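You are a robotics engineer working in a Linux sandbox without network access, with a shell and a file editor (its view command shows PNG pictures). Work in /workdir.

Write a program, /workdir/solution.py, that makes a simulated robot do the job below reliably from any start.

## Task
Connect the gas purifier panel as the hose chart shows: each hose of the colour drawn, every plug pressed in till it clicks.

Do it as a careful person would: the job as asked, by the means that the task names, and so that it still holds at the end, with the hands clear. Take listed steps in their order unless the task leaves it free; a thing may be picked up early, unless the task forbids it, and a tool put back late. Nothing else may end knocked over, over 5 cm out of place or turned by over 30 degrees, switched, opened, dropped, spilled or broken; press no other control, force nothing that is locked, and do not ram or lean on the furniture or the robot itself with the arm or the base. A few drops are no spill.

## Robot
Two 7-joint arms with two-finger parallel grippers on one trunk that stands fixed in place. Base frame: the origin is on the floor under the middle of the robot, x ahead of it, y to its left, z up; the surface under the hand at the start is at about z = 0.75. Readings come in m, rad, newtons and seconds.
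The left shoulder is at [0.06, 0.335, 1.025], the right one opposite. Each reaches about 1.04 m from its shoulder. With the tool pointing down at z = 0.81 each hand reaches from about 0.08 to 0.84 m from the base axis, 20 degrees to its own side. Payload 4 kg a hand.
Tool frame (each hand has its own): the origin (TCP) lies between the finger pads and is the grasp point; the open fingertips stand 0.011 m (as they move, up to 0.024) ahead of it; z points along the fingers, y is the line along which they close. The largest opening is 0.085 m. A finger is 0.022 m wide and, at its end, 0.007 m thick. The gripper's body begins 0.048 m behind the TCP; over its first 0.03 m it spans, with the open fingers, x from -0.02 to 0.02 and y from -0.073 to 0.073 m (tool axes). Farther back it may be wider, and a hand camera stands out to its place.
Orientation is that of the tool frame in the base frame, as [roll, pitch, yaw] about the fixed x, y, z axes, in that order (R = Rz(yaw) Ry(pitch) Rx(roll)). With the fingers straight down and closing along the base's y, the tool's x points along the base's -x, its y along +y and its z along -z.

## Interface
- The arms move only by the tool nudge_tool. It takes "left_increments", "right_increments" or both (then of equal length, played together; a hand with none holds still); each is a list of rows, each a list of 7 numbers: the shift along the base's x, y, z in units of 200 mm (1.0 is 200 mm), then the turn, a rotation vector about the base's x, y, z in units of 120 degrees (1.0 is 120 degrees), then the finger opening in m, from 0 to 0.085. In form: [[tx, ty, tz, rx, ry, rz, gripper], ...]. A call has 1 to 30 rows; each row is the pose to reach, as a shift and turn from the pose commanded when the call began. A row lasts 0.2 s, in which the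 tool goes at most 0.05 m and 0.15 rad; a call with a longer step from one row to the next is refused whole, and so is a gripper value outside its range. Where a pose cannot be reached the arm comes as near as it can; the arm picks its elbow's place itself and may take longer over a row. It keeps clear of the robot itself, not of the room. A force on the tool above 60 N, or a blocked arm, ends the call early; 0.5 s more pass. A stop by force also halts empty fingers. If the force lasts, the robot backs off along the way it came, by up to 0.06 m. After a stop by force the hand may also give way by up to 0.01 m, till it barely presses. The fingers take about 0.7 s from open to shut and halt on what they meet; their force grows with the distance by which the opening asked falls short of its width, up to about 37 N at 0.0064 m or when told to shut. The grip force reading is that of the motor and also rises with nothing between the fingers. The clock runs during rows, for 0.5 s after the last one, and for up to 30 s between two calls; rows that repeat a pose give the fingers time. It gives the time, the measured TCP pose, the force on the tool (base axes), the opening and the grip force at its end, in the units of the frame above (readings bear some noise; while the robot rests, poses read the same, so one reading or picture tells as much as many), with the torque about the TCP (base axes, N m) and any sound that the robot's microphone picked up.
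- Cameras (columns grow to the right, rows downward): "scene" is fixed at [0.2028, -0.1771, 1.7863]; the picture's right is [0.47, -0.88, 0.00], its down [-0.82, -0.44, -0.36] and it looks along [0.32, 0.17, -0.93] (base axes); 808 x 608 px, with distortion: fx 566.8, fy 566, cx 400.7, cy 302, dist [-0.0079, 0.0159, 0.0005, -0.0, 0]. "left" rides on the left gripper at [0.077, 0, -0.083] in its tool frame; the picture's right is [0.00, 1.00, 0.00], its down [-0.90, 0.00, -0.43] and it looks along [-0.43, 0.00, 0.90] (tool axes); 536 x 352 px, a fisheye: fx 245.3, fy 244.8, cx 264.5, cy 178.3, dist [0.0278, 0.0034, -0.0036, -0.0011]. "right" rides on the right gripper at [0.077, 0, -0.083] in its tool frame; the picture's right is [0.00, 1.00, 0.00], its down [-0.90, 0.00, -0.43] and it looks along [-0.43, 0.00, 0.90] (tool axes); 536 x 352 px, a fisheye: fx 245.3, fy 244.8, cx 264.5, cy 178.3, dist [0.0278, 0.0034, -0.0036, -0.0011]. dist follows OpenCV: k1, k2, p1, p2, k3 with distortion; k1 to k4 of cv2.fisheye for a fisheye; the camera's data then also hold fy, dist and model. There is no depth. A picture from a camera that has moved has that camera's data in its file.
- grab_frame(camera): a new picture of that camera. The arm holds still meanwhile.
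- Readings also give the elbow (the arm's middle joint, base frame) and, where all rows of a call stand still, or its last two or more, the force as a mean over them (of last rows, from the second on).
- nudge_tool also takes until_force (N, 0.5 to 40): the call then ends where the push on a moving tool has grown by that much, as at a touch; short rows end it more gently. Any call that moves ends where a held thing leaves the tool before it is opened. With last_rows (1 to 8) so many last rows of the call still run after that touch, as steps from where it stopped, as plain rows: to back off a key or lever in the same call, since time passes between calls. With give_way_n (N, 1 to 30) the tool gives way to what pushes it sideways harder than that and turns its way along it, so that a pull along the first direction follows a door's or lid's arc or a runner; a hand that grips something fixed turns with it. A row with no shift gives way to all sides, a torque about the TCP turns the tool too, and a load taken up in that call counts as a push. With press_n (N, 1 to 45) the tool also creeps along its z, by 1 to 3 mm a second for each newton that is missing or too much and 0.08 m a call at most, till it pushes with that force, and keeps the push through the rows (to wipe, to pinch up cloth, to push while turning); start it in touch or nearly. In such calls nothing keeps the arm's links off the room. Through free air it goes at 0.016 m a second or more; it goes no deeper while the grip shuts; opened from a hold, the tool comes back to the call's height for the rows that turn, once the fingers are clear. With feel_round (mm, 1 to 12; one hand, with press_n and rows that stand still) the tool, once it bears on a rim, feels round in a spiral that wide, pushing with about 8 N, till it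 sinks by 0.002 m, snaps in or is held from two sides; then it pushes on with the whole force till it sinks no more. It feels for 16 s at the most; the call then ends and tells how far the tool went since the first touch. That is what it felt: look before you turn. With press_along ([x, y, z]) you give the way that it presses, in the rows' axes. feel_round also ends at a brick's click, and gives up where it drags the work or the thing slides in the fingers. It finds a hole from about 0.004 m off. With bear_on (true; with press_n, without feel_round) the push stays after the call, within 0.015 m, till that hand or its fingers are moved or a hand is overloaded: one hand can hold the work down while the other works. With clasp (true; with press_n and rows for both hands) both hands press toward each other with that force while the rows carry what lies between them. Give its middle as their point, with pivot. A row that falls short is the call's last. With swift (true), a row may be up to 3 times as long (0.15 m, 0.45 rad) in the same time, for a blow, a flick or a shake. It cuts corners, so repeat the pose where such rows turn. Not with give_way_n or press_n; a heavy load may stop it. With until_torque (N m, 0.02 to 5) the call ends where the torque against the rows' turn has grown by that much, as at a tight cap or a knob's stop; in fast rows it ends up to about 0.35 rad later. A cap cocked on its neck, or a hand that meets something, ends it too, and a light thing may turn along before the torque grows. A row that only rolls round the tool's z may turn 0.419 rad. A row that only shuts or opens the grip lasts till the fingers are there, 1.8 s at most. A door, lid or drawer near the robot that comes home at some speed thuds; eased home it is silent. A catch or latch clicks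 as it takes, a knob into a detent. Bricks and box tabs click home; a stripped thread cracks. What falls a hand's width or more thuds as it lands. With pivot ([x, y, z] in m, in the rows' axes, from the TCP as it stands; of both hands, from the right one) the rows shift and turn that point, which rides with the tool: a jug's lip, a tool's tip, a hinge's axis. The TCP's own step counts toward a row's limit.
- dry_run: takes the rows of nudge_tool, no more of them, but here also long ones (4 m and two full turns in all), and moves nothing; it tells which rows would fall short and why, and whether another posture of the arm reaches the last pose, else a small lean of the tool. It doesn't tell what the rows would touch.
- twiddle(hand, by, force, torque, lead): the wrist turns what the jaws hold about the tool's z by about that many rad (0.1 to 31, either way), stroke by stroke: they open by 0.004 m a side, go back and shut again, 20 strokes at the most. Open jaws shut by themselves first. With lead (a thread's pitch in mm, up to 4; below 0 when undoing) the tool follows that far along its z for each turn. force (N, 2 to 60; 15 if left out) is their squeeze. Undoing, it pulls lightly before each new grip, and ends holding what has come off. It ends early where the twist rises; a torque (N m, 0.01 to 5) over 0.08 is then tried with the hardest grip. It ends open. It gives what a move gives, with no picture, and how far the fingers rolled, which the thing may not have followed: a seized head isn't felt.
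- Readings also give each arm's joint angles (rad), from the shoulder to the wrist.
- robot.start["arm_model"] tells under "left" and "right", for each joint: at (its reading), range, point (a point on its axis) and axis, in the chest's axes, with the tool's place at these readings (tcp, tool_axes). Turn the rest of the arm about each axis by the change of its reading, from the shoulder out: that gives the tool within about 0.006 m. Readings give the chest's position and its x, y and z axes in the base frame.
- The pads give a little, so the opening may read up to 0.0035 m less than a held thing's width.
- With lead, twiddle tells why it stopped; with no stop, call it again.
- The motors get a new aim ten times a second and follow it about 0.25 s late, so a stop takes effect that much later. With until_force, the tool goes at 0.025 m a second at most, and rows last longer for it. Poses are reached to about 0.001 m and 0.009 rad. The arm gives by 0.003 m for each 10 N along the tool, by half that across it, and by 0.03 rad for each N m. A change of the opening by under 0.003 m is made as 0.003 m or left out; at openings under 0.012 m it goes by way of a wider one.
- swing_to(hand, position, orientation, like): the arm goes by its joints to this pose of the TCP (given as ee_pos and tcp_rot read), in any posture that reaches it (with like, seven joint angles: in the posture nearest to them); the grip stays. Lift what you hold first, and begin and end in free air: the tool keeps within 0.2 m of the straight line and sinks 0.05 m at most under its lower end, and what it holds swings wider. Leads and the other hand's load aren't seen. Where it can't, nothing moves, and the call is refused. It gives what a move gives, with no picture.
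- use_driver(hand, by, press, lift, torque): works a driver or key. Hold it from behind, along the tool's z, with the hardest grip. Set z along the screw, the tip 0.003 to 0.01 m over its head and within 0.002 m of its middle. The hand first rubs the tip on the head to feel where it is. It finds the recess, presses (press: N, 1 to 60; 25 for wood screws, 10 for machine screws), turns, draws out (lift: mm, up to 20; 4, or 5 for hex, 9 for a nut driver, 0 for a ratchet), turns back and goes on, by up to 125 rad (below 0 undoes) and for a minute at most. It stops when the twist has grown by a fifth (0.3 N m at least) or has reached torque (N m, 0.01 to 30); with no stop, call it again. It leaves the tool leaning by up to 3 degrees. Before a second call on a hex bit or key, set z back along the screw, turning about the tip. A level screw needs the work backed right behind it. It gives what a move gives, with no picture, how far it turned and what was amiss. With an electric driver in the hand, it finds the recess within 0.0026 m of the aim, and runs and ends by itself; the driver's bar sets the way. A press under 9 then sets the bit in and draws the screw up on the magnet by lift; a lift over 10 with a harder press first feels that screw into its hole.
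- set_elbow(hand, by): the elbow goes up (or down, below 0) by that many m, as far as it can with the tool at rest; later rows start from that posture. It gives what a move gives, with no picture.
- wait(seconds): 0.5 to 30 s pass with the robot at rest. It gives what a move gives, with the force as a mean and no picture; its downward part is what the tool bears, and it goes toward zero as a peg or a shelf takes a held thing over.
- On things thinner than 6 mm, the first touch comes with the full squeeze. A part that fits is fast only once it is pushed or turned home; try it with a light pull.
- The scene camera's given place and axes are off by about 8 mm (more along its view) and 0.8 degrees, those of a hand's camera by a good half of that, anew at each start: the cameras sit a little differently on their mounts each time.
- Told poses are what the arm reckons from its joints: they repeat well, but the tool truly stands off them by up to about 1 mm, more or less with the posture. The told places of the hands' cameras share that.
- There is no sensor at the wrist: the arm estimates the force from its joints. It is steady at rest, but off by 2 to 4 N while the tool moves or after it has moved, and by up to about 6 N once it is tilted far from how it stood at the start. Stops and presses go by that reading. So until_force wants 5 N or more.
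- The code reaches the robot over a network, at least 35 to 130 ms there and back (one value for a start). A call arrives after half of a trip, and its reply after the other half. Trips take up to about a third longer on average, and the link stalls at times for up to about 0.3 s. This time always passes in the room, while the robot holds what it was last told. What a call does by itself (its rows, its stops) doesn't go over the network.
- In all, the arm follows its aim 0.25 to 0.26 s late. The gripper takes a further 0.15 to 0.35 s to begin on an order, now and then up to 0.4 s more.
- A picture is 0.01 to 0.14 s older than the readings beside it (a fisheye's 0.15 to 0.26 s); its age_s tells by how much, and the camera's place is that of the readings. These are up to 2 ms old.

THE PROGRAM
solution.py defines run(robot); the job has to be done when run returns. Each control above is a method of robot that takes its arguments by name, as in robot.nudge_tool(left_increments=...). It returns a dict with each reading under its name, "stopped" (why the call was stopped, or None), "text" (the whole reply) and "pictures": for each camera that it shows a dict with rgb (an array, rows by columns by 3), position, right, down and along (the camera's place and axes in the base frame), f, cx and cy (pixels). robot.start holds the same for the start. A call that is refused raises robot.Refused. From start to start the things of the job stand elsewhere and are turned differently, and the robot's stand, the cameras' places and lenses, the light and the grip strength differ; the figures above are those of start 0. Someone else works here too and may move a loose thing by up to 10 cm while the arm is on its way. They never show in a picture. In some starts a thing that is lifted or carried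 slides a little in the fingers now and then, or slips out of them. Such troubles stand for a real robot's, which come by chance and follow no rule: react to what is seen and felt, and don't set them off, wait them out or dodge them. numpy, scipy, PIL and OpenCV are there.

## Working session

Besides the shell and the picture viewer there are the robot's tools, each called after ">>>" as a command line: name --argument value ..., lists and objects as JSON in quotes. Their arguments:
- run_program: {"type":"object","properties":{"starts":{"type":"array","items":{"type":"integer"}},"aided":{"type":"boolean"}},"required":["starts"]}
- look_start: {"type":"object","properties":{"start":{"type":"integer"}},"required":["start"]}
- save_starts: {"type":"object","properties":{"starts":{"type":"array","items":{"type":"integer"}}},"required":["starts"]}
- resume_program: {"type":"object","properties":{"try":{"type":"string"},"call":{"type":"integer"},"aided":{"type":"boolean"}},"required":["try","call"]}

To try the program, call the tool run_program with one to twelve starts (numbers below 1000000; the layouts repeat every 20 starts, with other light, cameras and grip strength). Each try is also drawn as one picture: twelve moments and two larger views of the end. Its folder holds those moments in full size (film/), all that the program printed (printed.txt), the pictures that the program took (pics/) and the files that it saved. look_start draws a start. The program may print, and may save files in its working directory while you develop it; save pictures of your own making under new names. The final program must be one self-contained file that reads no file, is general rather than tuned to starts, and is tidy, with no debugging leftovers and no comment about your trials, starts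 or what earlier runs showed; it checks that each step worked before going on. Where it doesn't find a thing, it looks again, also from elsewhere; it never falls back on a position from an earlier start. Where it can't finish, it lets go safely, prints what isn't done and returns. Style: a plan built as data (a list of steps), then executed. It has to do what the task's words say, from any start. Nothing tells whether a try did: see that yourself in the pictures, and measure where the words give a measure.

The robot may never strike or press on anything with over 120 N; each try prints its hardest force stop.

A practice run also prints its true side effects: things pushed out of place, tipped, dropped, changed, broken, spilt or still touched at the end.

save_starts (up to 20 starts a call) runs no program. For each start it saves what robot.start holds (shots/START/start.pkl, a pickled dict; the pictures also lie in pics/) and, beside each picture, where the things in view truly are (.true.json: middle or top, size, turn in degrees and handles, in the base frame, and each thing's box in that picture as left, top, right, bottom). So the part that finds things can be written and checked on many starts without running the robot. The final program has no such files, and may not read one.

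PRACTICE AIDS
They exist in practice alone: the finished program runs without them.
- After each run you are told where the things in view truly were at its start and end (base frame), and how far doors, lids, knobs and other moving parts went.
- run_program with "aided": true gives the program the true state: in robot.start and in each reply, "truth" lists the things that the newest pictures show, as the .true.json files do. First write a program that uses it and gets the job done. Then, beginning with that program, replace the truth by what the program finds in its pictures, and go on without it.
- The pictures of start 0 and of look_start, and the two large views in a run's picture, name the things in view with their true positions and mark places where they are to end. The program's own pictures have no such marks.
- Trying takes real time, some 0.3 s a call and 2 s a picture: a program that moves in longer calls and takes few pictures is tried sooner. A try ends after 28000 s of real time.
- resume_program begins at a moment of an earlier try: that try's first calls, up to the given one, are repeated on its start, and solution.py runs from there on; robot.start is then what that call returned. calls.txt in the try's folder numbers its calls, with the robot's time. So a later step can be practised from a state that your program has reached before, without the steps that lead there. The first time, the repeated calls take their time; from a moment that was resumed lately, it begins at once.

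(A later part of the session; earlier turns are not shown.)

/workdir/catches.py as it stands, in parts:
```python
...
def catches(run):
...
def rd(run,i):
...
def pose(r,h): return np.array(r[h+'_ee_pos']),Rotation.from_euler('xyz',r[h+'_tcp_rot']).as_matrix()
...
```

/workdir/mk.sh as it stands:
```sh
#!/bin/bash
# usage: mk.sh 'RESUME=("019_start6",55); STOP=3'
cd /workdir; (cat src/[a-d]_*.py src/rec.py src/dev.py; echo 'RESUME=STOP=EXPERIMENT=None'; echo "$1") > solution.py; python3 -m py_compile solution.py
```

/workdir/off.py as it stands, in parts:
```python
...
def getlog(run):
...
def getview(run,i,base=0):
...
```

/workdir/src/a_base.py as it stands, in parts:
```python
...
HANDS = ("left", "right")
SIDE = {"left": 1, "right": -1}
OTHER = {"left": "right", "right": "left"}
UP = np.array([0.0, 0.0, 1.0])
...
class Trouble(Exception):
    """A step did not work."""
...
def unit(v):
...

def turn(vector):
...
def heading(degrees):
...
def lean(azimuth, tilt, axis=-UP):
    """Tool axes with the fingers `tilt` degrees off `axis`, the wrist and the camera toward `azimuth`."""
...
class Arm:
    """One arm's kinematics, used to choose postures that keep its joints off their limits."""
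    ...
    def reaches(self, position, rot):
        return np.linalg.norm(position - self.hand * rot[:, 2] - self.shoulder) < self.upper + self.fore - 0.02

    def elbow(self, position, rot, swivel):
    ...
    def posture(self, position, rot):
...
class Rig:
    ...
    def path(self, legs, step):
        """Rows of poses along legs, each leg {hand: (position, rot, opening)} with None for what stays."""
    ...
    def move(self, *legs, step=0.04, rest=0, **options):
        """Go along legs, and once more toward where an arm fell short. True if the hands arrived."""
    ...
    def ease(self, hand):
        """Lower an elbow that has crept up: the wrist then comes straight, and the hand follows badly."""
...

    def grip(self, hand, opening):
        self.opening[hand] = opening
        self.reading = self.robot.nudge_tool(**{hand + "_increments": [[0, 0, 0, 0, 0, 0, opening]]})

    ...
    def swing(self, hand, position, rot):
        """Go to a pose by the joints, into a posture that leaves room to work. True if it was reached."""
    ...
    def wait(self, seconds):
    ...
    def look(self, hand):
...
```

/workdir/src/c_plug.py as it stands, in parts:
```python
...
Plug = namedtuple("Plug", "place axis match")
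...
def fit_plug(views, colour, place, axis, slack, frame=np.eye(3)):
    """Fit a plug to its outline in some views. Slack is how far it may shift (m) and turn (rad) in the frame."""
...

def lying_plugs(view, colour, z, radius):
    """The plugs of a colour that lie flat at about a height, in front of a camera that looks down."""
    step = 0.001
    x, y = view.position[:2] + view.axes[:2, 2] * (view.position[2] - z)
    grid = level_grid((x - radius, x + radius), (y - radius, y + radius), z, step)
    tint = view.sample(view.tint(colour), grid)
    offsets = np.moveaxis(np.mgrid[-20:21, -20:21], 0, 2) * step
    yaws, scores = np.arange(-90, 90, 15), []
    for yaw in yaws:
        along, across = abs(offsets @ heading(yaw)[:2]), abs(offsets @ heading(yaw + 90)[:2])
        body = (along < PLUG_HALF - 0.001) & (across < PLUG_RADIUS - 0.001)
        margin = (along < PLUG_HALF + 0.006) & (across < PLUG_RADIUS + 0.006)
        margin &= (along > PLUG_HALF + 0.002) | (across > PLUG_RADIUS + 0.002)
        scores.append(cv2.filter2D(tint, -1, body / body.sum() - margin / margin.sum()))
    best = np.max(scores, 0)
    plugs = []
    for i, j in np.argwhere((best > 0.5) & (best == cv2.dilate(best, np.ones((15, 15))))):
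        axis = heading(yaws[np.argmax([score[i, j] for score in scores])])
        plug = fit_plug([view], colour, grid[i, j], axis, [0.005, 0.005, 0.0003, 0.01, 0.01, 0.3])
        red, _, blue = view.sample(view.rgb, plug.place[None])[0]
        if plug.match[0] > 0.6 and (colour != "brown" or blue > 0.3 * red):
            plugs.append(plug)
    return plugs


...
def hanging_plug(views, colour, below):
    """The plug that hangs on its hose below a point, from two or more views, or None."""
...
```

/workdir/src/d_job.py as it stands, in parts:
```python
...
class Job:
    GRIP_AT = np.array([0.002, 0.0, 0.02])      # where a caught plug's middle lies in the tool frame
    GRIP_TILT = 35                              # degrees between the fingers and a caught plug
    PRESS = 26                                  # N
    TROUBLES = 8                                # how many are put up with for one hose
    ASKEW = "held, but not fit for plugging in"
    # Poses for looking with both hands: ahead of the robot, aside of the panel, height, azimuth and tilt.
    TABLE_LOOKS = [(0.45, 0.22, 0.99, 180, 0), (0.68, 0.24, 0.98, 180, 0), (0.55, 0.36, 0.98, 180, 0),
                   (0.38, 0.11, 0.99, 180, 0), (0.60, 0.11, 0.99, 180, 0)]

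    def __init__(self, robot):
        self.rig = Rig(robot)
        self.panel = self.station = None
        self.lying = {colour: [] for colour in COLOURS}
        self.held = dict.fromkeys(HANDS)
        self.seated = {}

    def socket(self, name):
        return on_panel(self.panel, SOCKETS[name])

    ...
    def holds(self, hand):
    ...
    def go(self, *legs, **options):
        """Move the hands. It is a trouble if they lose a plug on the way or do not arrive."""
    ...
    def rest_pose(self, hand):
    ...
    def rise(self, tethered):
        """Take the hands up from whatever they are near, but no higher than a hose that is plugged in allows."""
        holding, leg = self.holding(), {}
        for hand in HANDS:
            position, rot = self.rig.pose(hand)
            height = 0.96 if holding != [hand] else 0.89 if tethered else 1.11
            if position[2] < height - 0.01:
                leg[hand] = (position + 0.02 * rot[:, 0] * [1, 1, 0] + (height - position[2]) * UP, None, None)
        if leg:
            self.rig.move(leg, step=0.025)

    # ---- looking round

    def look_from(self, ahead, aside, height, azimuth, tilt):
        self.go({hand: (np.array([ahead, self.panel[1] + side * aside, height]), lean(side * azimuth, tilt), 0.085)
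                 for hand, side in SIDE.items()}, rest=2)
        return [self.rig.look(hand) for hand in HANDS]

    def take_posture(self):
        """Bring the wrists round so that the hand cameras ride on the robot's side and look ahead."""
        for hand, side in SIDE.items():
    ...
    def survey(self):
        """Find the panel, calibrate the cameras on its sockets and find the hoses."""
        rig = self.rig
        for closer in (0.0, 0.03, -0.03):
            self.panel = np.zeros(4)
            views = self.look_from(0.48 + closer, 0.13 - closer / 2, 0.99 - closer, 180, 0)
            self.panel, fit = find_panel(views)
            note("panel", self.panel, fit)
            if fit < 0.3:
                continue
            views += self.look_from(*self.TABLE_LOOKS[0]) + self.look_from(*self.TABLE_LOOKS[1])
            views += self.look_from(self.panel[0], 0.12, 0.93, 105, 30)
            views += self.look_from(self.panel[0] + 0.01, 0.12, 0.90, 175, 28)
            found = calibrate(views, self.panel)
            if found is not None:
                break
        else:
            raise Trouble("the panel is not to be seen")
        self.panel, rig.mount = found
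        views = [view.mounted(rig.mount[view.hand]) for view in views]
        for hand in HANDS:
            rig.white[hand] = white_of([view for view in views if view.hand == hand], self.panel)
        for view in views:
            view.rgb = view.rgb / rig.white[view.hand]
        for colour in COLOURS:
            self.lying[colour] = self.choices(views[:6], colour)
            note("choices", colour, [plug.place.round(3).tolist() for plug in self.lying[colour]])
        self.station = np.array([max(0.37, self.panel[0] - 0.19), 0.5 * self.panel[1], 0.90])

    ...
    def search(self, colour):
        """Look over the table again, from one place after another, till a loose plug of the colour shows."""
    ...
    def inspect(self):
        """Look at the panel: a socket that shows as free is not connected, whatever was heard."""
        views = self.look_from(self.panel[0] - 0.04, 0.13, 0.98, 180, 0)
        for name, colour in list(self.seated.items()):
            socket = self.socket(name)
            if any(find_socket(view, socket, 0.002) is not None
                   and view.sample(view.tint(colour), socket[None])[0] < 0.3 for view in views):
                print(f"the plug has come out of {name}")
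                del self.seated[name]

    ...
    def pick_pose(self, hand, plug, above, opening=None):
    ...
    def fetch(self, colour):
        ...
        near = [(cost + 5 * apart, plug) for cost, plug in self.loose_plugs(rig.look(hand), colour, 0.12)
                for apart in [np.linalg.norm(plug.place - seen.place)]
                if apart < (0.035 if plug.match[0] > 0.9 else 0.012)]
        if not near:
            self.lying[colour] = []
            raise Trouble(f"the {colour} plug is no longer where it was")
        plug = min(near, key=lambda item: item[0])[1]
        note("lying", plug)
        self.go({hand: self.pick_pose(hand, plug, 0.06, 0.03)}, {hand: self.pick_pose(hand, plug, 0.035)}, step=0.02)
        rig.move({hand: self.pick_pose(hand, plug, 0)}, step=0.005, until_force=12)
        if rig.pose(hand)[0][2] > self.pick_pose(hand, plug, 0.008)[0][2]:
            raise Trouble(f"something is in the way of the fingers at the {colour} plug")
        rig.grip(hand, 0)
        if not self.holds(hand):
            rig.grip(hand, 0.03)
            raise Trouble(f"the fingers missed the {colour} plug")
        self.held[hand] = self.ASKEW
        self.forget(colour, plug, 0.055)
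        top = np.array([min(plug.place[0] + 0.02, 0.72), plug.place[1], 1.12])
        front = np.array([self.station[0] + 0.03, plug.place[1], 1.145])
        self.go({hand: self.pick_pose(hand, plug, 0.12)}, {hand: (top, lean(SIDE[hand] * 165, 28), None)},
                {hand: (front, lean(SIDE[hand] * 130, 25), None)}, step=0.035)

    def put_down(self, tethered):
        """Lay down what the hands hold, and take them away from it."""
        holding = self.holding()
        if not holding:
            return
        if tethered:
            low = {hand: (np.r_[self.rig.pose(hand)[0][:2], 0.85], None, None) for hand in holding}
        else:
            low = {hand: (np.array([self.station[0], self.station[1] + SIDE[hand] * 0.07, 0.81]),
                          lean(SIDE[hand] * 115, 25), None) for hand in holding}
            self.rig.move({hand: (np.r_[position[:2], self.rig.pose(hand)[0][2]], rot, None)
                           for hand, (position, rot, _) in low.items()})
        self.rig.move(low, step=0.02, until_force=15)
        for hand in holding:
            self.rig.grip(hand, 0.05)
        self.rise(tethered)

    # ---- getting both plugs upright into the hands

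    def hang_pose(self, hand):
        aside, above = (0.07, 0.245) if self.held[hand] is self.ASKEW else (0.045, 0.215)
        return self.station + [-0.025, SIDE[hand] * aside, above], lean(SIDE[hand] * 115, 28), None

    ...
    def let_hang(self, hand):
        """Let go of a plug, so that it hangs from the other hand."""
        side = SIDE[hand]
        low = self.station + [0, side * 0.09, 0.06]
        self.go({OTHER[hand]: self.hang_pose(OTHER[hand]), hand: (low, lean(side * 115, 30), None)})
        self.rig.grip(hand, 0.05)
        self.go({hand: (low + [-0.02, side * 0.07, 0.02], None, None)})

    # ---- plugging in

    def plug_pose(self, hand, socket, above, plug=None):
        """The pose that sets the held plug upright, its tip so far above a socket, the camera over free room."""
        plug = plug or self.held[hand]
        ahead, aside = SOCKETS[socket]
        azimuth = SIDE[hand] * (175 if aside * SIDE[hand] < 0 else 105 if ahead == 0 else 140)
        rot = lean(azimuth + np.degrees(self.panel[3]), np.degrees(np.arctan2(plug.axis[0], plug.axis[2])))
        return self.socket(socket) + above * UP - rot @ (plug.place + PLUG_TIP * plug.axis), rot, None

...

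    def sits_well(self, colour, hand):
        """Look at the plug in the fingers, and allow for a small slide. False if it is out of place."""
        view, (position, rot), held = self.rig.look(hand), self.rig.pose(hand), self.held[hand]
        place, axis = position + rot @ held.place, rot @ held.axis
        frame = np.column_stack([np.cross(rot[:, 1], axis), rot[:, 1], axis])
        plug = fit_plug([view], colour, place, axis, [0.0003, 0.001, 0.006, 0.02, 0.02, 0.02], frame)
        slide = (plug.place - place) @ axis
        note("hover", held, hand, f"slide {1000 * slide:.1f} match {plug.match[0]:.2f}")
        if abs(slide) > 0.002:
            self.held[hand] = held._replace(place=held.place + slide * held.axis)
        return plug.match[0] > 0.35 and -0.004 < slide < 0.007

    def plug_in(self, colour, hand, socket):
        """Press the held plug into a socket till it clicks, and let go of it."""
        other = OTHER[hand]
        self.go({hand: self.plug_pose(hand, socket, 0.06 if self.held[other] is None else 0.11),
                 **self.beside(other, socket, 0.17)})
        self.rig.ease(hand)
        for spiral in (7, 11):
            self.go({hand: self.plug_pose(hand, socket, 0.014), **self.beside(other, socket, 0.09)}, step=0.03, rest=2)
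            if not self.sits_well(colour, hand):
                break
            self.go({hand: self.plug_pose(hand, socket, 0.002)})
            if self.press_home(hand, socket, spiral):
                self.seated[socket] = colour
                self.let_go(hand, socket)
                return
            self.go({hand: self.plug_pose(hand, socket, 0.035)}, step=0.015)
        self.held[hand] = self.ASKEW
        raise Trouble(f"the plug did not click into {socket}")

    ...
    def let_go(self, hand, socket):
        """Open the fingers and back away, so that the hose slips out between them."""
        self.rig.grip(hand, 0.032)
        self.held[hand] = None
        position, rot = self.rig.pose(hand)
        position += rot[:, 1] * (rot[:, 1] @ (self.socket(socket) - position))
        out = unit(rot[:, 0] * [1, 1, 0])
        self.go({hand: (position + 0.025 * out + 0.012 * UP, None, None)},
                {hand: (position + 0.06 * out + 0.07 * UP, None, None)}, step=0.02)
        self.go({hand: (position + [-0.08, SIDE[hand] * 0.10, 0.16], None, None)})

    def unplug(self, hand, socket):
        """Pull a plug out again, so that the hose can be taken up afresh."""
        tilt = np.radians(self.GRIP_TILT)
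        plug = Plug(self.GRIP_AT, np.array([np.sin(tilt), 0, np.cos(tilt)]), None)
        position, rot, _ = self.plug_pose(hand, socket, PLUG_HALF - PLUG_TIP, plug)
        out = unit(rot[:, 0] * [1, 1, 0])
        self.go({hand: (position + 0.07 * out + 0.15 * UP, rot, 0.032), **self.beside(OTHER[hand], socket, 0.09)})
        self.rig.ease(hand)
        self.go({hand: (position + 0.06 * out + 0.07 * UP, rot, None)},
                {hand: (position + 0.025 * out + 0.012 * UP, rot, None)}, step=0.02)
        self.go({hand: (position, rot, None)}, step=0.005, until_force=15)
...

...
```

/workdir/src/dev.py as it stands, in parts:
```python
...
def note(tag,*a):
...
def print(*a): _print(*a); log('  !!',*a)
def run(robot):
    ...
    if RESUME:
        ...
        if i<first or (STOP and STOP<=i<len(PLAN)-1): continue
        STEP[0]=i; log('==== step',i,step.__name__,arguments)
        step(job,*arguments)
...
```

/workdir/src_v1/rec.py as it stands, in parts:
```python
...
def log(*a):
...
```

```bash
cd /workdir && cat > t_multi.py <<'E'
from catches import *
import re
def colour_of(run,i):
    n=0
    for l in open(f'runs/{run}/trace.txt'):
        m=re.match(r' +\[(\d+) ',l)
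        if m and int(m[1])>i: return c
        if l.startswith('==== step') and 'connect' in l: c=re.search(r"\['(\w+)'",l)[1]
    return c
R=[]
for run in sys.argv[1:]:
    for c in catches(run):
        col=colour_of(run,c['v3']); vs=[getview(run,i) for i in c['views']]; v3=getview(run,c['v3']); h=v3.hand
        p0=hanging_plug(vs,col,pose(rd(run,c['v3']),OTHER[h])[0])
        if p0 is None: continue
        a=fit_plug(vs+[v3],col,p0.place,p0.axis,[0.005]*3+[0.2]*3)
        s=unit(p0.place-v3.position)
        b=max((fit_plug(vs+[v3],col,p0.place,turn(s*t)@p0.axis,[0.005]*3+[0.2]*3) for t in (0,-0.25,0.25,-0.5,0.5)),key=lambda p:p.match.sum()+p.match[-1])
        T=[t for t in getlog(run)[c['v3']][2]['truth'] if 'plug' in t['name'] and np.linalg.norm(t['centre']-p0.place)<0.03]
        tl=lambda p:np.degrees(np.arccos(-p.axis[2]))
        R.append((a.match[-1],b.match[-1],a.match.mean(),b.match.mean(),*( (tl(a)-T[0]['tilt'],tl(b)-T[0]['tilt']) if T else (np.nan,np.nan))))
        if b.match[-1]<0.75 or b.match.mean()<0.75: print(run,c['v3'],col,a.match.round(2),b.match.round(2),np.round(R[-1][4:],1))
print(len(R)); print(np.nanpercentile(R,[0,2,10,50,90,100],axis=0).round(2))
E
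time python3 t_multi.py 022_start0 022_start3 022_start6 022_start7
```

```text
022_start0 102 brown [0.88 0.83 0.38] [0.6  0.69 0.81] [-4.7 -1.2]
022_start3 334 blue [0.98 0.88 0.71] [0.98 0.88 0.71] [nan nan]
022_start3 540 blue [1.   1.   0.74] [1.   1.   0.74] [nan nan]
109
[[ 0.31  0.71  0.67  0.7  -4.7  -3.53]
 [ 0.38  0.76  0.7   0.79 -3.6  -3.22]
 [ 0.74  0.81  0.8   0.84 -2.54 -2.43]
 [ 0.88  0.9   0.92  0.93 -0.8  -0.66]
 [ 0.98  0.98  0.98  0.98  0.77  0.62]
 [ 1.    1.    1.    1.    3.74  3.21]]
real	0m39.441s
user	0m38.126s
sys	0m1.438s
```

```bash
cd /workdir && cp -r src src_v2 && python3 - <<'E'
import re
def sub(s,a,b):
    assert s.count(a)==1,(s.count(a),a)
    return s.replace(a,b)
s=open('src/a_base.py').read()
s=sub(s,"""        return np.linalg.norm(position - self.hand * rot[:, 2] - self.shoulder) < self.upper + self.fore - 0.02
""","""        return 0.3 < np.linalg.norm(position - self.hand * rot[:, 2] - self.shoulder) < self.upper + self.fore - 0.02
""")
s=sub(s,"""    def grip(self, hand, opening):
""","""    def twisted(self, hand):
        \"\"\"Whether the arm has left its working posture, with the wrist flipped or the elbow inward.\"\"\"
        joints = self.arms[hand].posture(*self.pose(hand))
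        return joints is None or np.abs(joints - self.reading[hand + "_joint angles"]).max() > 1.6

    def grip(self, hand, opening):
""")
open('src/a_base.py','w').write(s)

s=open('src/c_plug.py').read()
s=sub(s,"""def lying_plugs(view""","""def refit_plug(views, colour, plug):
    \"\"\"Fit a hanging plug again with one more view, which may show it leaning otherwise than the first ones did.\"\"\"
    sight = unit(plug.place - views[-1].position)
    fits = [fit_plug(views, colour, plug.place, turn(sight * angle) @ plug.axis, [0.005] * 3 + [0.2] * 3)
            for angle in (0, -0.25, 0.25, -0.5, 0.5)]
    return max(fits, key=lambda fit: fit.match.sum() + fit.match[-1])


def lying_plugs(view""")
open('src/c_plug.py','w').write(s)

s=open('src/d_job.py').read()
s=sub(s,"""    GRIP_TILT = 35                              # degrees between the fingers and a caught plug
""","")
s=sub(s,"""    TROUBLES = 8  ""","""    TROUBLES = 10 """)
s=sub(s,"""    # Poses for looking""","""    # Ways to catch a plug, tried in turn, since a bent hose may be in the hand's way: the azimuth of the hand that
    # holds the hose, and the angle between the plug and the fingers that catch it.
    CATCHES = [(115, 35), (115, 43), (170, 40), (65, 40)]
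    # Poses for looking""")
s=sub(s,"""        self.seated = {}

""","""        self.seated = {}
        self.missed = 0

""")
s=sub(s,"""    # ---- looking round
""","""    def untwist(self):
        for hand in HANDS:
            if not self.holds(hand) and self.rig.twisted(hand):
                note("untwist", hand, self.rig.reading[hand + "_joint angles"])
                self.rig.move({hand: self.rest_pose(hand)})
                if self.rig.twisted(hand):
                    self.rig.swing(hand, *self.rest_pose(hand)[:2])

    # ---- looking round
""")
s=sub(s,"np.array([max(0.37, self.panel[0] - 0.19), 0.5 * self.panel[1], 0.90])","np.array([0.43, 0.5 * self.panel[1], 0.93])")
s=sub(s,"""        views = self.look_from(self.panel[0] - 0.04, 0.13, 0.98, 180, 0)
""","""        self.untwist()
        views = self.look_from(self.panel[0] - 0.04, 0.13, 0.98, 180, 0)
""")
s=sub(s,"self.pick_pose(hand, plug, 0.06, 0.03)}","self.pick_pose(hand, plug, 0.06, 0.023)}")
s=sub(s,"""            raise Trouble(f"something is in the way of the fingers at the {colour} plug")
""","""            rig.grip(hand, 0.05)
            raise Trouble(f"something is in the way of the fingers at the {colour} plug")
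""")
s=sub(s,"""        top = np.array([min(plug.place[0] + 0.02, 0.72), plug.place[1], 1.12])
        front = np.array([self.station[0] + 0.03, plug.place[1], 1.145])
""","""        top = np.array([np.clip(plug.place[0] + 0.02, 0.42, 0.72), plug.place[1], 1.13])
        front = np.array([self.station[0], plug.place[1], 1.175])
""")
s=sub(s,"""            low = {hand: (np.array([self.station[0], self.station[1] + SIDE[hand] * 0.07, 0.81]),
                          lean(SIDE[hand] * 115, 25), None) for hand in holding}
""","""            free = np.array([max(0.33, self.panel[0] - 0.19), self.station[1], 0.80])
            low = {hand: (free + [0, SIDE[hand] * 0.08, 0], lean(SIDE[hand] * 90, 20), None) for hand in holding}
""")
a=s.index("    def hang_pose"); b=s.index("    # ---- plugging in")
s=s[:a]+'''    def hang_pose(self, hand, azimuth=115):
        aside, above = (0.074, 0.245) if self.held[hand] is self.ASKEW else (0.051, 0.215)
        position = self.station + aside * heading(SIDE[hand] * (azimuth - 5)) + above * UP
        return position, lean(SIDE[hand] * azimuth, 28), None

    def watch_pose(self, hand, aside, above=0.05):
        return self.station + [0.13, SIDE[hand] * aside, above], lean(SIDE[hand] * 88, 40), 0.05

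    def catch_pose(self, hand, plug, tilt, back):
        for azimuth in (100, 90, 80, 70, 60):
            rot = lean(SIDE[hand] * azimuth, tilt, plug.axis)
            position = plug.place - rot @ self.GRIP_AT
            out = unit(rot[:, 0] - plug.axis * (rot[:, 0] @ plug.axis))
            if self.rig.arms[hand].reaches(position + 0.12 * out, rot):
                break
        return position + back * out, rot, None

    def watch(self, colour, hand, azimuth):
        """Let the hose come to rest in the other hand. Gives two views and the plug that hangs in them."""
        rig, holder = self.rig, OTHER[hand]
        self.go({holder: self.hang_pose(holder, azimuth), hand: self.watch_pose(hand, 0.14)},
                {hand: self.watch_pose(hand, 0.035)})
        for _ in range(3):
            rig.wait(5.5)
            views = [rig.look(holder), rig.look(hand)]
            plug = hanging_plug(views, colour, rig.pose(holder)[0])
            if plug is None:
                self.go({hand: self.watch_pose(hand, 0.14, 0.09)}, rest=2)
                views[0] = rig.look(hand)
                plug = hanging_plug(views, colour, rig.pose(holder)[0])
            if plug is not None and np.linalg.norm(plug.place - self.station) < 0.045:
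                return views, plug
            shift = 0.02 * UP if plug is None else self.station - plug.place
            self.go({holder: (rig.pose(holder)[0] + shift, None, None), hand: self.watch_pose(hand, 0.035)})
        self.put_down(False)
        raise Trouble(f"no {colour} plug is to be seen hanging")

    def catch(self, colour, hand):
        """Take the plug that hangs from the other hand, so that its pin points out of the fingers."""
        rig = self.rig
        azimuth, tilt = self.CATCHES[(self.missed + FORCE_WAY) % len(self.CATCHES)]
        self.missed += 1
        views, plug = self.watch(colour, hand, azimuth)
        note("hanging", plug)
        if not 0.3 < -SIDE[hand] * self.catch_pose(hand, plug, tilt, 0)[1][1, 2] < 0.93:
            raise Trouble(f"the {colour} plug hangs aslant")
        self.go({hand: self.watch_pose(hand, 0.13)}, {hand: self.catch_pose(hand, plug, tilt, 0.12)})
        rig.ease(hand)
        try:
            self.go({hand: self.catch_pose(hand, plug, tilt, 0.045)}, rest=2)
            plug = refit_plug(views + [rig.look(hand)], colour, plug)
            note("hanging2", plug)
            if plug.match[-1] < 0.6 or plug.match.mean() < 0.65:
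                raise Trouble(f"the {colour} plug does not hang still")
            self.go({hand: self.catch_pose(hand, plug, tilt, 0)}, step=0.02, rest=2)
            self.close_on(colour, hand, plug)
        except Trouble:
            rig.move({hand: self.catch_pose(hand, plug, tilt, 0.12)})
            raise
        self.missed = 0

    def close_on(self, colour, hand, plug):
        """Shut the fingers on a hanging plug if both cameras show it between them."""
        rig = self.rig
        position, rot = rig.pose(hand)
        between = fit_plug([rig.look(hand), rig.look(OTHER[hand])], colour, plug.place, plug.axis,
                           [0.005] * 3 + [0.02] * 3)
        note("between", between, None, 1000 * rot.T @ (between.place - plug.place))
        if between.match[0] < 0.6 or np.linalg.norm(between.place - plug.place) > 0.004:
            raise Trouble(f"the {colour} plug gave way to the hand")
        rig.grip(hand, 0)
        held = Plug(rot.T @ (plug.place - position) * [1, 0, 1], unit(rot.T @ plug.axis * [1, 0, 1]), None)
        note("held", held, hand)
        note("after", fit_plug([rig.look(hand), rig.look(OTHER[hand])], colour, plug.place, plug.axis,
                               [0.005] * 3 + [0.02] * 3))
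        if not self.holds(hand) or not abs(self.slide(colour, hand, held)) < 0.003:
            rig.grip(hand, 0.05)
            raise Trouble(f"the fingers did not close well on the {colour} plug")
        self.held[hand] = held

    def slide(self, colour, hand, held):
        """How far the plug in the fingers sits out of its place, toward its pin; infinite if it is turned."""
        view, (position, rot) = self.rig.look(hand), self.rig.pose(hand)
        place, axis = position + rot @ held.place, rot @ held.axis
        sight = unit(place - view.position)
        across = unit(axis - sight * (axis @ sight))
        plug = fit_plug([view], colour, place, axis, [0.005, 0.001, 0.006, 0.02, 0.02, 0.02],
                        np.column_stack([sight, np.cross(across, sight), across]))
        slide = (plug.place - place) @ across / (axis @ across)
        note("slide", held, hand, f"slide {1000 * slide:.1f} far {1000 * (plug.place - place) @ sight:.1f}"
             f" match {plug.match[0]:.2f}")
        return slide if plug.match[0] > 0.5 else np.inf

    def let_hang(self, hand):
        """Let go of a plug, so that it hangs from the other hand."""
        side = SIDE[hand]
        low = self.station + [0, side * 0.09, 0.06]
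        self.go({OTHER[hand]: self.hang_pose(OTHER[hand]), hand: (low, lean(side * 105, 30), None)})
        self.rig.grip(hand, 0.05)
        self.go({hand: (low + [-0.01, side * 0.07, 0.02], None, None)})

'''+s[b:]
s=sub(s,"(175 if aside","(180 if aside")
a=s.index("    def sits_well"); b=s.index("    def plug_in")
s=s[:a]+s[b:]
s=sub(s,"""            if not self.sits_well(colour, hand):
                break
""","""            held = self.held[hand]
            slide = self.slide(colour, hand, held)
            if not -0.004 < slide < 0.007:
                break
            if abs(slide) > 0.002:
                self.held[hand] = held._replace(place=held.place + slide * held.axis)
""")
s=sub(s,"""        self.rig.grip(hand, 0.032)
        self.held[hand] = None""","""        self.rig.grip(hand, 0.028)
        self.held[hand] = None""")
s=sub(s,"""        tilt = np.radians(self.GRIP_TILT)
""","""        tilt = np.radians(35)
""")
s=sub(s,"0.15 * UP, rot, 0.032)","0.15 * UP, rot, 0.025)")
s=sub(s,"""            self.rig.grip(hand, 0.032)
            raise Trouble(f"the fingers missed the plug in {socket}")
        self.held[hand] = self.ASKEW
""","""            self.rig.grip(hand, 0.025)
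            raise Trouble(f"the fingers missed the plug in {socket}")
        self.held[hand] = plug
""")
s=sub(s,"""        holding = self.holding()
        askew""","""        self.untwist()
        holding = self.holding()
        askew""")
s=sub(s,"height = 0.96 if holding != [hand] else 0.89 if tethered else 1.11","height = 0.98 if holding != [hand] else 0.89 if tethered else 1.14")
open('src/d_job.py','w').write(s)
s=open('mk.sh').read().replace("RESUME=STOP=EXPERIMENT=None","RESUME=STOP=EXPERIMENT=None; FORCE_WAY=0"); open('mk.sh','w').write(s)
E
./mk.sh ''; python3 names.py | grep -v 'unused local'; awk 'length>120{print FILENAME": "FNR}' src/[a-d]_*.py
python3 - <<'E'
import sys; sys.path.insert(0,'/workdir')
from off import *
# how the posture guard would have judged the recorded checkpoints
import re
for run in ('022_start0','022_start3','022_start6','022_start7'):
    lg=getlog(run); arms={h:Arm(h,lg[0][2]) for h in HANDS}; D=[]
    for l in open(f'/workdir/runs/{run}/trace.txt'):
        m=re.match(r'== checkpoint (\d+)',l)
        if not m: continue
        i=int(m[1])
        while 'left_ee_pos' not in lg[i][2]: i-=1
        r=lg[i][2]
        for h in HANDS:
            if 0.01<r[h+'_width']<0.0185: continue
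            q=arms[h].posture(np.array(r[h+'_ee_pos']),Rotation.from_euler('xyz',r[h+'_tcp_rot']).as_matrix())
            D.append(9 if q is None else np.abs(q-r[h+'_joint angles']).max())
    print(run,np.histogram(D,[0,0.4,0.8,1.2,1.6,2,8,10])[0])
E
```

```text
unused globals {'run', 'traceback', 'os'}
unused Recorder __getattr__
022_start0 [52 12  0  2  0  0  8]
022_start3 [47  9  0  0  0  0  0]
022_start6 [46 13  0  0  0  0 24]
022_start7 [17 17  0  1  0  3 21]
```

```bash
cd /workdir && python3 - <<'E'
s=open('src/dev.py').read()
s=s.replace("""        STEP[0]=i; log(""","""        if CYCLE and i>1: globals()['FORCE_WAY']=(i+int(job.panel[0]*1000))%4; log('== way',FORCE_WAY)
        STEP[0]=i; log(""")
open('src/dev.py','w').write(s)
s=open('mk.sh').read().replace("FORCE_WAY=0","FORCE_WAY=CYCLE=0"); open('mk.sh','w').write(s)
E
./mk.sh 'CYCLE=1'
```

```text
(no output)
```

>>> run_program --starts '[3,7,14,6]' --aided true

```text
start 3: the program ran to its end; ended at 856 s after 526 calls; force stops 0; side effects: none; picture: runs/023_start3/film.png
truly, at the start (base frame, m): brown gas hose middle [0.526, 0.02, 0.753]; brown hose plug middle [0.466, 0.081, 0.758], turned -122.0 degrees; brown hose plug middle [0.445, 0.047, 0.757], turned -122.0 degrees; brown gas hose middle [0.543, -0.323, 0.753]; brown hose plug middle [0.464, -0.356, 0.757], turned -54.0 degrees; brown hose plug middle [0.488, -0.389, 0.757], turned -54.0 degrees; brown gas hose middle [0.791, -0.39, 0.753]; brown hose plug middle [0.707, -0.376, 0.758], turned -86.0 degrees; brown hose plug middle [0.709, -0.416, 0.757], turned -87.0 degrees; red gas hose middle [0.627, 0.192, 0.753]; red hose plug middle [0.558, 0.244, 0.757], turned -113.0 degrees; red hose plug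 middle [0.543, 0.207, 0.757], turned -114.0 degrees; red gas hose middle [0.815, -0.301, 0.753]; red hose plug middle [0.73, -0.291, 0.757], turned -81.0 degrees; red hose plug middle [0.736, -0.331, 0.757], turned -82.0 degrees; blue gas hose middle [0.789, 0.175, 0.753]
truly, at the end (base frame, m): brown gas hose middle [0.67, 0.036, 0.881]; brown hose plug middle [0.649, 0.004, 0.801], turned 15.0 degrees; brown hose plug middle [0.691, 0.075, 0.801], turned -115.0 degrees; brown gas hose middle [0.706, -0.082, 0.839]; brown hose plug middle [0.701, 0.003, 0.801], turned -145.0 degrees; brown hose plug middle [0.647, -0.152, 0.801], turned 2.0 degrees; brown gas hose middle [0.736, -0.183, 0.837]; brown hose plug middle [0.699, -0.153, 0.801], turned -105.0 degrees; brown hose plug middle [0.686, -0.225, 0.801], turned -3.0 degrees; red gas hose middle [0.614, 0.026, 0.843]; red hose plug middle [0.624, 0.076, 0.801], turned 121.0 degrees; red hose plug middle [0.546, 0.006, 0.801], turned -1.0 degrees; red gas hose middle [0.611, -0.156, 0.845]; red hose plug middle [0.543, -0.151, 0.801], turned -103.0 degrees; red hose plug middle [0.62, -0.223, 0.801], turned 26.0 degrees; blue gas hose middle [0.617, 0.041, 0.823]
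HELIUM to MOISTURE IN: the brown plug gave way to the hand
DUST OUT to FLAME: a plug slipped out of the fingers
HYDROGEN to CARBON IN: a hand did not get to its place (out of reach)
HYDROGEN to CARBON IN: a hand did not get to its place (out of reach)
HYDROGEN to CARBON IN: a hand did not get to its place (out of reach)
HYDROGEN to CARBON IN: a hand did not get to its place (out of reach)
HYDROGEN to CARBON IN: a hand did not get to its place (out of reach)
HYDROGEN to CARBON IN: a hand did not get to its place (out of reach)
HYDROGEN to CARBON IN: a hand did not get to its place (out of reach)
HYDROGEN to CARBON IN: a hand did not get to its place (out of reach)
HYDROGEN to CARBON IN: a hand did not get to its place (out of reach)
HYDROGEN to CARBON IN: a hand did not get to its place (out of reach)
HYDROGEN to CARBON IN: the red plug hangs aslant
open [] real 1259

start 7: the program ran to its end; ended at 832 s after 514 calls; force stops 0; side effects: none; picture: runs/023_start7/film.png
truly, at the start (base frame, m): brown gas hose middle [0.656, 0.189, 0.753]; brown hose plug middle [0.58, 0.228, 0.757], turned -104.0 degrees; brown hose plug middle [0.571, 0.19, 0.757], turned -104.0 degrees; brown gas hose middle [0.636, -0.373, 0.753]; brown hose plug middle [0.573, -0.315, 0.757], turned -119.0 degrees; brown hose plug middle [0.553, -0.35, 0.757], turned -119.0 degrees; brown gas hose middle [0.807, -0.386, 0.753]; brown hose plug middle [0.75, -0.322, 0.757], turned -125.0 degrees; brown hose plug middle [0.727, -0.355, 0.757], turned -125.0 degrees; red gas hose middle [0.532, 0.287, 0.753]; red hose plug middle [0.448, 0.299, 0.757], turned -85.0 degrees; red hose plug middle [0.451, 0.259, 0.757], turned -85.0 degrees; red gas hose middle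 [0.729, -0.186, 0.753]; red hose plug middle [0.673, -0.127, 0.757], turned -90.0 degrees; red hose plug middle [0.673, -0.167, 0.757], turned -90.0 degrees; blue gas hose middle [0.789, 0.25, 0.753]
truly, at the end (base frame, m): brown gas hose middle [0.597, -0.041, 0.842]; brown hose plug middle [0.59, 0.049, 0.801], turned 167.0 degrees; brown hose plug middle [0.542, -0.108, 0.801], turned -35.0 degrees; brown gas hose middle [0.598, 0.073, 0.852]; brown hose plug middle [0.576, 0.121, 0.801], turned -142.0 degrees; brown hose plug middle [0.538, 0.048, 0.801], turned -42.0 degrees; brown gas hose middle [0.561, -0.146, 0.853]; brown hose plug middle [0.584, -0.179, 0.801], turned -48.0 degrees; brown hose plug middle [0.594, -0.107, 0.801], turned -98.0 degrees; red gas hose middle [0.468, -0.149, 0.879]; red hose plug middle [0.517, -0.181, 0.801], turned 41.0 degrees; red hose plug middle [0.438, -0.11, 0.801], turned -138.0 degrees; red gas hose middle [0.473, 0.047, 0.86]; red hose plug middle [0.51, 0.12, 0.801], turned 32.0 degrees; red hose plug middle [0.434, 0.045, 0.801], turned -112.0 degrees; blue gas hose middle [0.499, 0.067, 0.84]
AIR to DUST IN: the blue plug does not hang still
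AIR to DUST IN: a hand did not get to its place (out of reach)
DUST OUT to FLAME: a hand did not get to its place (out of reach)
HYDROGEN to CARBON IN: the red plug hangs aslant
HYDROGEN to CARBON IN: a hand did not get to its place (out of reach)
HYDROGEN to CARBON IN: the red plug hangs aslant
HYDROGEN to CARBON IN: the red plug hangs aslant
HYDROGEN to CARBON IN: the red plug hangs aslant
HYDROGEN to CARBON IN: the red plug hangs aslant
HYDROGEN to CARBON IN: the red plug hangs aslant
HYDROGEN to CARBON IN: the red plug hangs aslant
HYDROGEN to CARBON IN: the red plug hangs aslant
HYDROGEN to CARBON IN: a hand did not get to its place (out of reach)
HYDROGEN to CARBON IN: a plug slipped out of the fingers
HYDROGEN to CARBON IN: the red plug does not hang still
open [] real 1224

start 14: the program ran to its end; ended at 800 s after 491 calls; force stops 0; side effects: none; picture: runs/023_start14/film.png
truly, at the start (base frame, m): brown gas hose middle [0.608, 0.283, 0.753]; brown hose plug middle [0.524, 0.27, 0.757], turned -68.0 degrees; brown hose plug middle [0.539, 0.233, 0.757], turned -68.0 degrees; brown gas hose middle [0.59, -0.312, 0.753]; brown hose plug middle [0.509, -0.283, 0.757], turned -96.0 degrees; brown hose plug middle [0.505, -0.323, 0.757], turned -96.0 degrees; brown gas hose middle [0.82, -0.314, 0.753]; brown hose plug middle [0.742, -0.278, 0.757], turned -101.0 degrees; brown hose plug middle [0.734, -0.318, 0.757], turned -101.0 degrees; red gas hose middle [0.447, 0.355, 0.753]; red hose plug middle [0.362, 0.335, 0.757], turned -58.0 degrees; red hose plug middle [0.383, 0.301, 0.757], turned -58.0 degrees; red gas hose middle [0.776, -0.188, 0.753]; red hose plug middle [0.708, -0.133, 0.757], turned -96.0 degrees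; red hose plug middle [0.703, -0.172, 0.757], turned -97.0 degrees; blue gas hose middle [0.786, 0.293, 0.753]
truly, at the end (base frame, m): brown gas hose middle [0.592, 0.133, 0.882]; brown hose plug middle [0.571, 0.093, 0.801], turned -25.0 degrees; brown hose plug middle [0.612, 0.165, 0.801], turned 176.0 degrees; brown gas hose middle [0.584, 0.02, 0.864]; brown hose plug middle [0.57, -0.063, 0.801], turned -38.0 degrees; brown hose plug middle [0.623, 0.093, 0.801], turned -142.0 degrees; brown gas hose middle [0.637, -0.105, 0.876]; brown hose plug middle [0.61, -0.135, 0.801], turned 82.0 degrees; brown hose plug middle [0.622, -0.063, 0.801], turned 160.0 degrees; red gas hose middle [0.519, 0.128, 0.879]; red hose plug middle [0.467, 0.094, 0.801], turned -42.0 degrees; red hose plug middle [0.546, 0.164, 0.801], turned 65.0 degrees; red gas hose middle [0.538, -0.09, 0.858]; red hose plug middle [0.466, -0.062, 0.801], turned -76.0 degrees; red hose plug middle [0.543, -0.135, 0.801], turned -96.0 degrees; blue gas hose middle [0.541, 0.152, 0.836]
HELIUM to MOISTURE IN: the brown plug gave way to the hand
HELIUM to MOISTURE IN: the brown plug gave way to the hand
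DUST OUT to FLAME: a hand did not get to its place (out of reach)
HYDROGEN to CARBON IN: the red plug gave way to the hand
HYDROGEN to CARBON IN: the red plug gave way to the hand
open [] real 1261

start 6: the program ran to its end; ended at 692 s after 428 calls; force stops 0; side effects: none; picture: runs/023_start6/film.png
truly, at the start (base frame, m): brown gas hose middle [0.471, 0.266, 0.753]; brown hose plug middle [0.39, 0.238, 0.757], turned -59.0 degrees; brown hose plug middle [0.412, 0.204, 0.757], turned -58.0 degrees; brown gas hose middle [0.487, -0.267, 0.753]; brown hose plug middle [0.402, -0.263, 0.757], turned -79.0 degrees; brown hose plug middle [0.409, -0.303, 0.757], turned -79.0 degrees; brown gas hose middle [0.769, -0.331, 0.753]; brown hose plug middle [0.684, -0.322, 0.757], turned -82.0 degrees; brown hose plug middle [0.689, -0.362, 0.757], turned -83.0 degrees; red gas hose middle [0.477, 0.311, 0.755]; red hose plug middle [0.39, 0.323, 0.757], turned -85.0 degrees; red hose plug middle [0.4, 0.278, 0.758], turned -81.0 degrees; red gas hose middle [0.772, -0.254, 0.753]; red hose plug middle [0.688, -0.237, 0.757], turned -88.0 degrees; red hose plug middle [0.69, -0.277, 0.757], turned -88.0 degrees; blue gas hose middle [0.733, 0.247, 0.753]
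truly, at the end (base frame, m): brown gas hose middle [0.602, -0.019, 0.871]; brown hose plug middle [0.577, -0.101, 0.801], turned 65.0 degrees; brown hose plug middle [0.636, 0.052, 0.801], turned 89.0 degrees; brown gas hose middle [0.637, 0.072, 0.865]; brown hose plug middle [0.627, 0.125, 0.801], turned -94.0 degrees; brown hose plug middle [0.584, 0.055, 0.801], turned -132.0 degrees; brown gas hose middle [0.665, -0.134, 0.842]; brown hose plug middle [0.629, -0.103, 0.801], turned -105.0 degrees; brown hose plug middle [0.614, -0.175, 0.801], turned -2.0 degrees; red gas hose middle [0.551, 0.068, 0.857]; red hose plug middle [0.561, 0.129, 0.801], turned -130.0 degrees; red hose plug middle [0.481, 0.06, 0.801], turned -135.0 degrees; red gas hose middle [0.537, -0.103, 0.85]; red hose plug middle [0.473, -0.096, 0.801], turned -61.0 degrees; red hose plug middle [0.548, -0.172, 0.801], turned 57.0 degrees; blue gas hose middle [0.553, 0.095, 0.825]
CARBON OUT to FUEL: the red plug gave way to the hand
open [] real 1046
```

```bash
cd /workdir && cp -r src src_v3 && cat > stats.py <<'E'
import re,sys,glob,numpy as np
np.set_printoptions(precision=1,suppress=True,linewidth=160)
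D={}
for pat in sys.argv[1:]:
  for f in sorted(glob.glob(f'runs/{pat}*/trace.txt')):
    prev=''
    for l in open(f):
        m=re.match(r'  ## (\w+)',l)
        if not m: continue
        tag=m[1]; e=re.search(r'ERR (\[[^\]]*\]) ang ([\d.]+)',l)
        if tag=='slide':
            tag='slide_catch' if prev in('after','held') else 'slide_hover'
            s=re.search(r'slide (\S+) far (\S+) match (\S+)',l); D.setdefault(tag+' slide/far/10*match',[]).append((float(s[1]),float(s[2]),10*float(s[3])))
        if e: D.setdefault(tag+' err',[]).append(eval(e[1])+[float(e[2])]*(tag=='slide_hover'))
        if tag=='pressed': D.setdefault('pressed '+l.split()[-1],[]).append([float(l.split()[2])])
        if tag=='between':
            b=re.findall(r'\[[^\]]*\]',l); D.setdefault('between shift, 10*match',[]).append(eval(b[-1])+[10*x for x in eval(b[1])])
        prev=m[1]
for k,v in D.items():
    v=np.array(v); print(k,len(v),' '.join(str(x) for x in np.percentile(v,[0,5,50,95,100],axis=0).T))
E
python3 stats.py 023; for s in 3 7 14 6; do grep -E 'out of reach' runs/023_start$s/trace.txt | grep -v '!!' | grep -v set_elbow | sed -E 's/^ +\[([0-9]+).*(left|right) hand out of reach.*row [0-9]+: ([^;]*);(.*)/'$s' \1 \2 \3 \4/' | cut -c1-130 | awk 'NR%2==1' | head -6; done
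```

```text
lying err 23 [0.8 1.4 3.5 6.2 6.7] [-1.7 -1.6  1.1  3.1  4.2] [-0.6 -0.6  0.4  0.5  0.5]
hanging err 59 [-6.6 -2.   0.1  1.9  2.7] [-2.2 -1.4 -0.1  1.5  2.8] [-4.4 -2.8  0.1  2.7  2.8]
hanging2 err 49 [-2.  -1.2  0.5  1.8  2.4] [-5.3 -1.6  0.1  1.6  2.4] [-2.3 -2.   0.5  3.   3.2]
between err 47 [-1.3 -1.   0.5  1.3  2.1] [-3.4 -2.1  0.1  3.2  5.3] [-2.7 -1.8  0.5  2.9  3.1]
between shift, 10*match 63 [-16.3  -6.1  -0.2   1.9   3.2] [-4.9 -0.8  0.   0.9  5.7] [-4.2 -2.2  0.2  7.3 19.6] [ 8.1  8.6  9.5 10.  10. ] [ 1.2  5.2  9.5 10.  10. ]
held err 41 [-0.8 -0.6  0.2  1.   1.4] [-2.4 -1.8  0.   2.3  3.7] [-1.5 -1.3  0.8  3.2  3.6]
after err 41 [-1.6 -0.8  0.5  1.4  1.5] [-2.4 -1.8  0.1  2.4  3.2] [-2.9 -2.   0.5  2.9  3.4]
slide_catch slide/far/10*match 57 [-0.9 -0.5  0.5  1.3  1.8] [-0.8  0.8  4.  10.8 13.5] [ 7.1  7.9  9.3 10.  10. ]
slide_catch err 41 [-0.8 -0.6  0.2  1.   1.4] [-2.4 -1.8  0.   2.3  3.7] [-1.5 -1.3  0.8  3.2  3.6]
slide_hover slide/far/10*match 59 [-1.2 -0.6  0.6  2.   2.3] [ 0.1  1.   5.4  9.4 11.8] [ 6.   6.9  8.8 10.  10. ]
slide_hover err 42 [-3.7 -2.4 -0.2  0.8  2.9] [-2.1 -0.7 -0.1  1.3  3.5] [-2.1 -1.6  0.9  2.4  3.1] [0.1 0.3 0.9 4.9 5.9]
pressed None 45 [-1.4  1.6  7.5  9.6 10.6]
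pressed snap 56 [ 9.9 10.4 11.9 13.3 13.9]
3 414 left joint 5 at its end (1 is at the shoulder)  short by 0.026 m and 0.14 rad)'] ]
3 416 left joint 5 at its end (1 is at the shoulder)  short by 0.013 m and 0.087 rad)'] ]
3 418 left joint 5 at its end (1 is at the shoulder)  short by 0.02 m and 0.105 rad)'] ]
3 420 left joint 5 at its end (1 is at the shoulder)  short by 0.026 m and 0.14 rad)'] ]
3 422 left joint 3, 5 at its end (1 is at the shoulder)  short by 0.025 m and 0.14 rad)'] ]
3 424 left joint 5 at its end (1 is at the shoulder)  short by 0.023 m and 0.122 rad)'] ]
7 243 left joint 4 at its end (1 is at the shoulder)  short by 0.0 m and 0.0 rad)', 'the left tool went since the first touch: [-0
7 246 left joint 4 at its end (1 is at the shoulder)  short by 0.018 m and 0.0 rad)'] ]
7 302 right joint 4 at its end (1 is at the shoulder)  short by 0.013 m and 0.0 rad)'] ]
7 376 left the arm would meet the other arm  short by 0.014 m and 0.052 rad)'] ]
7 414 left the arm would meet the other arm  short by 0.018 m and 0.122 rad)'] ]
14 271 left joint 4 at its end (1 is at the shoulder)  short by 0.0 m and 0.017 rad)'] ]
14 344 right joint 4 at its end (1 is at the shoulder)  short by 0.009 m and 0.0 rad)'] ]
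6 292 right joint 4 at its end (1 is at the shoulder)  short by 0.001 m and 0.017 rad)'] ]
```

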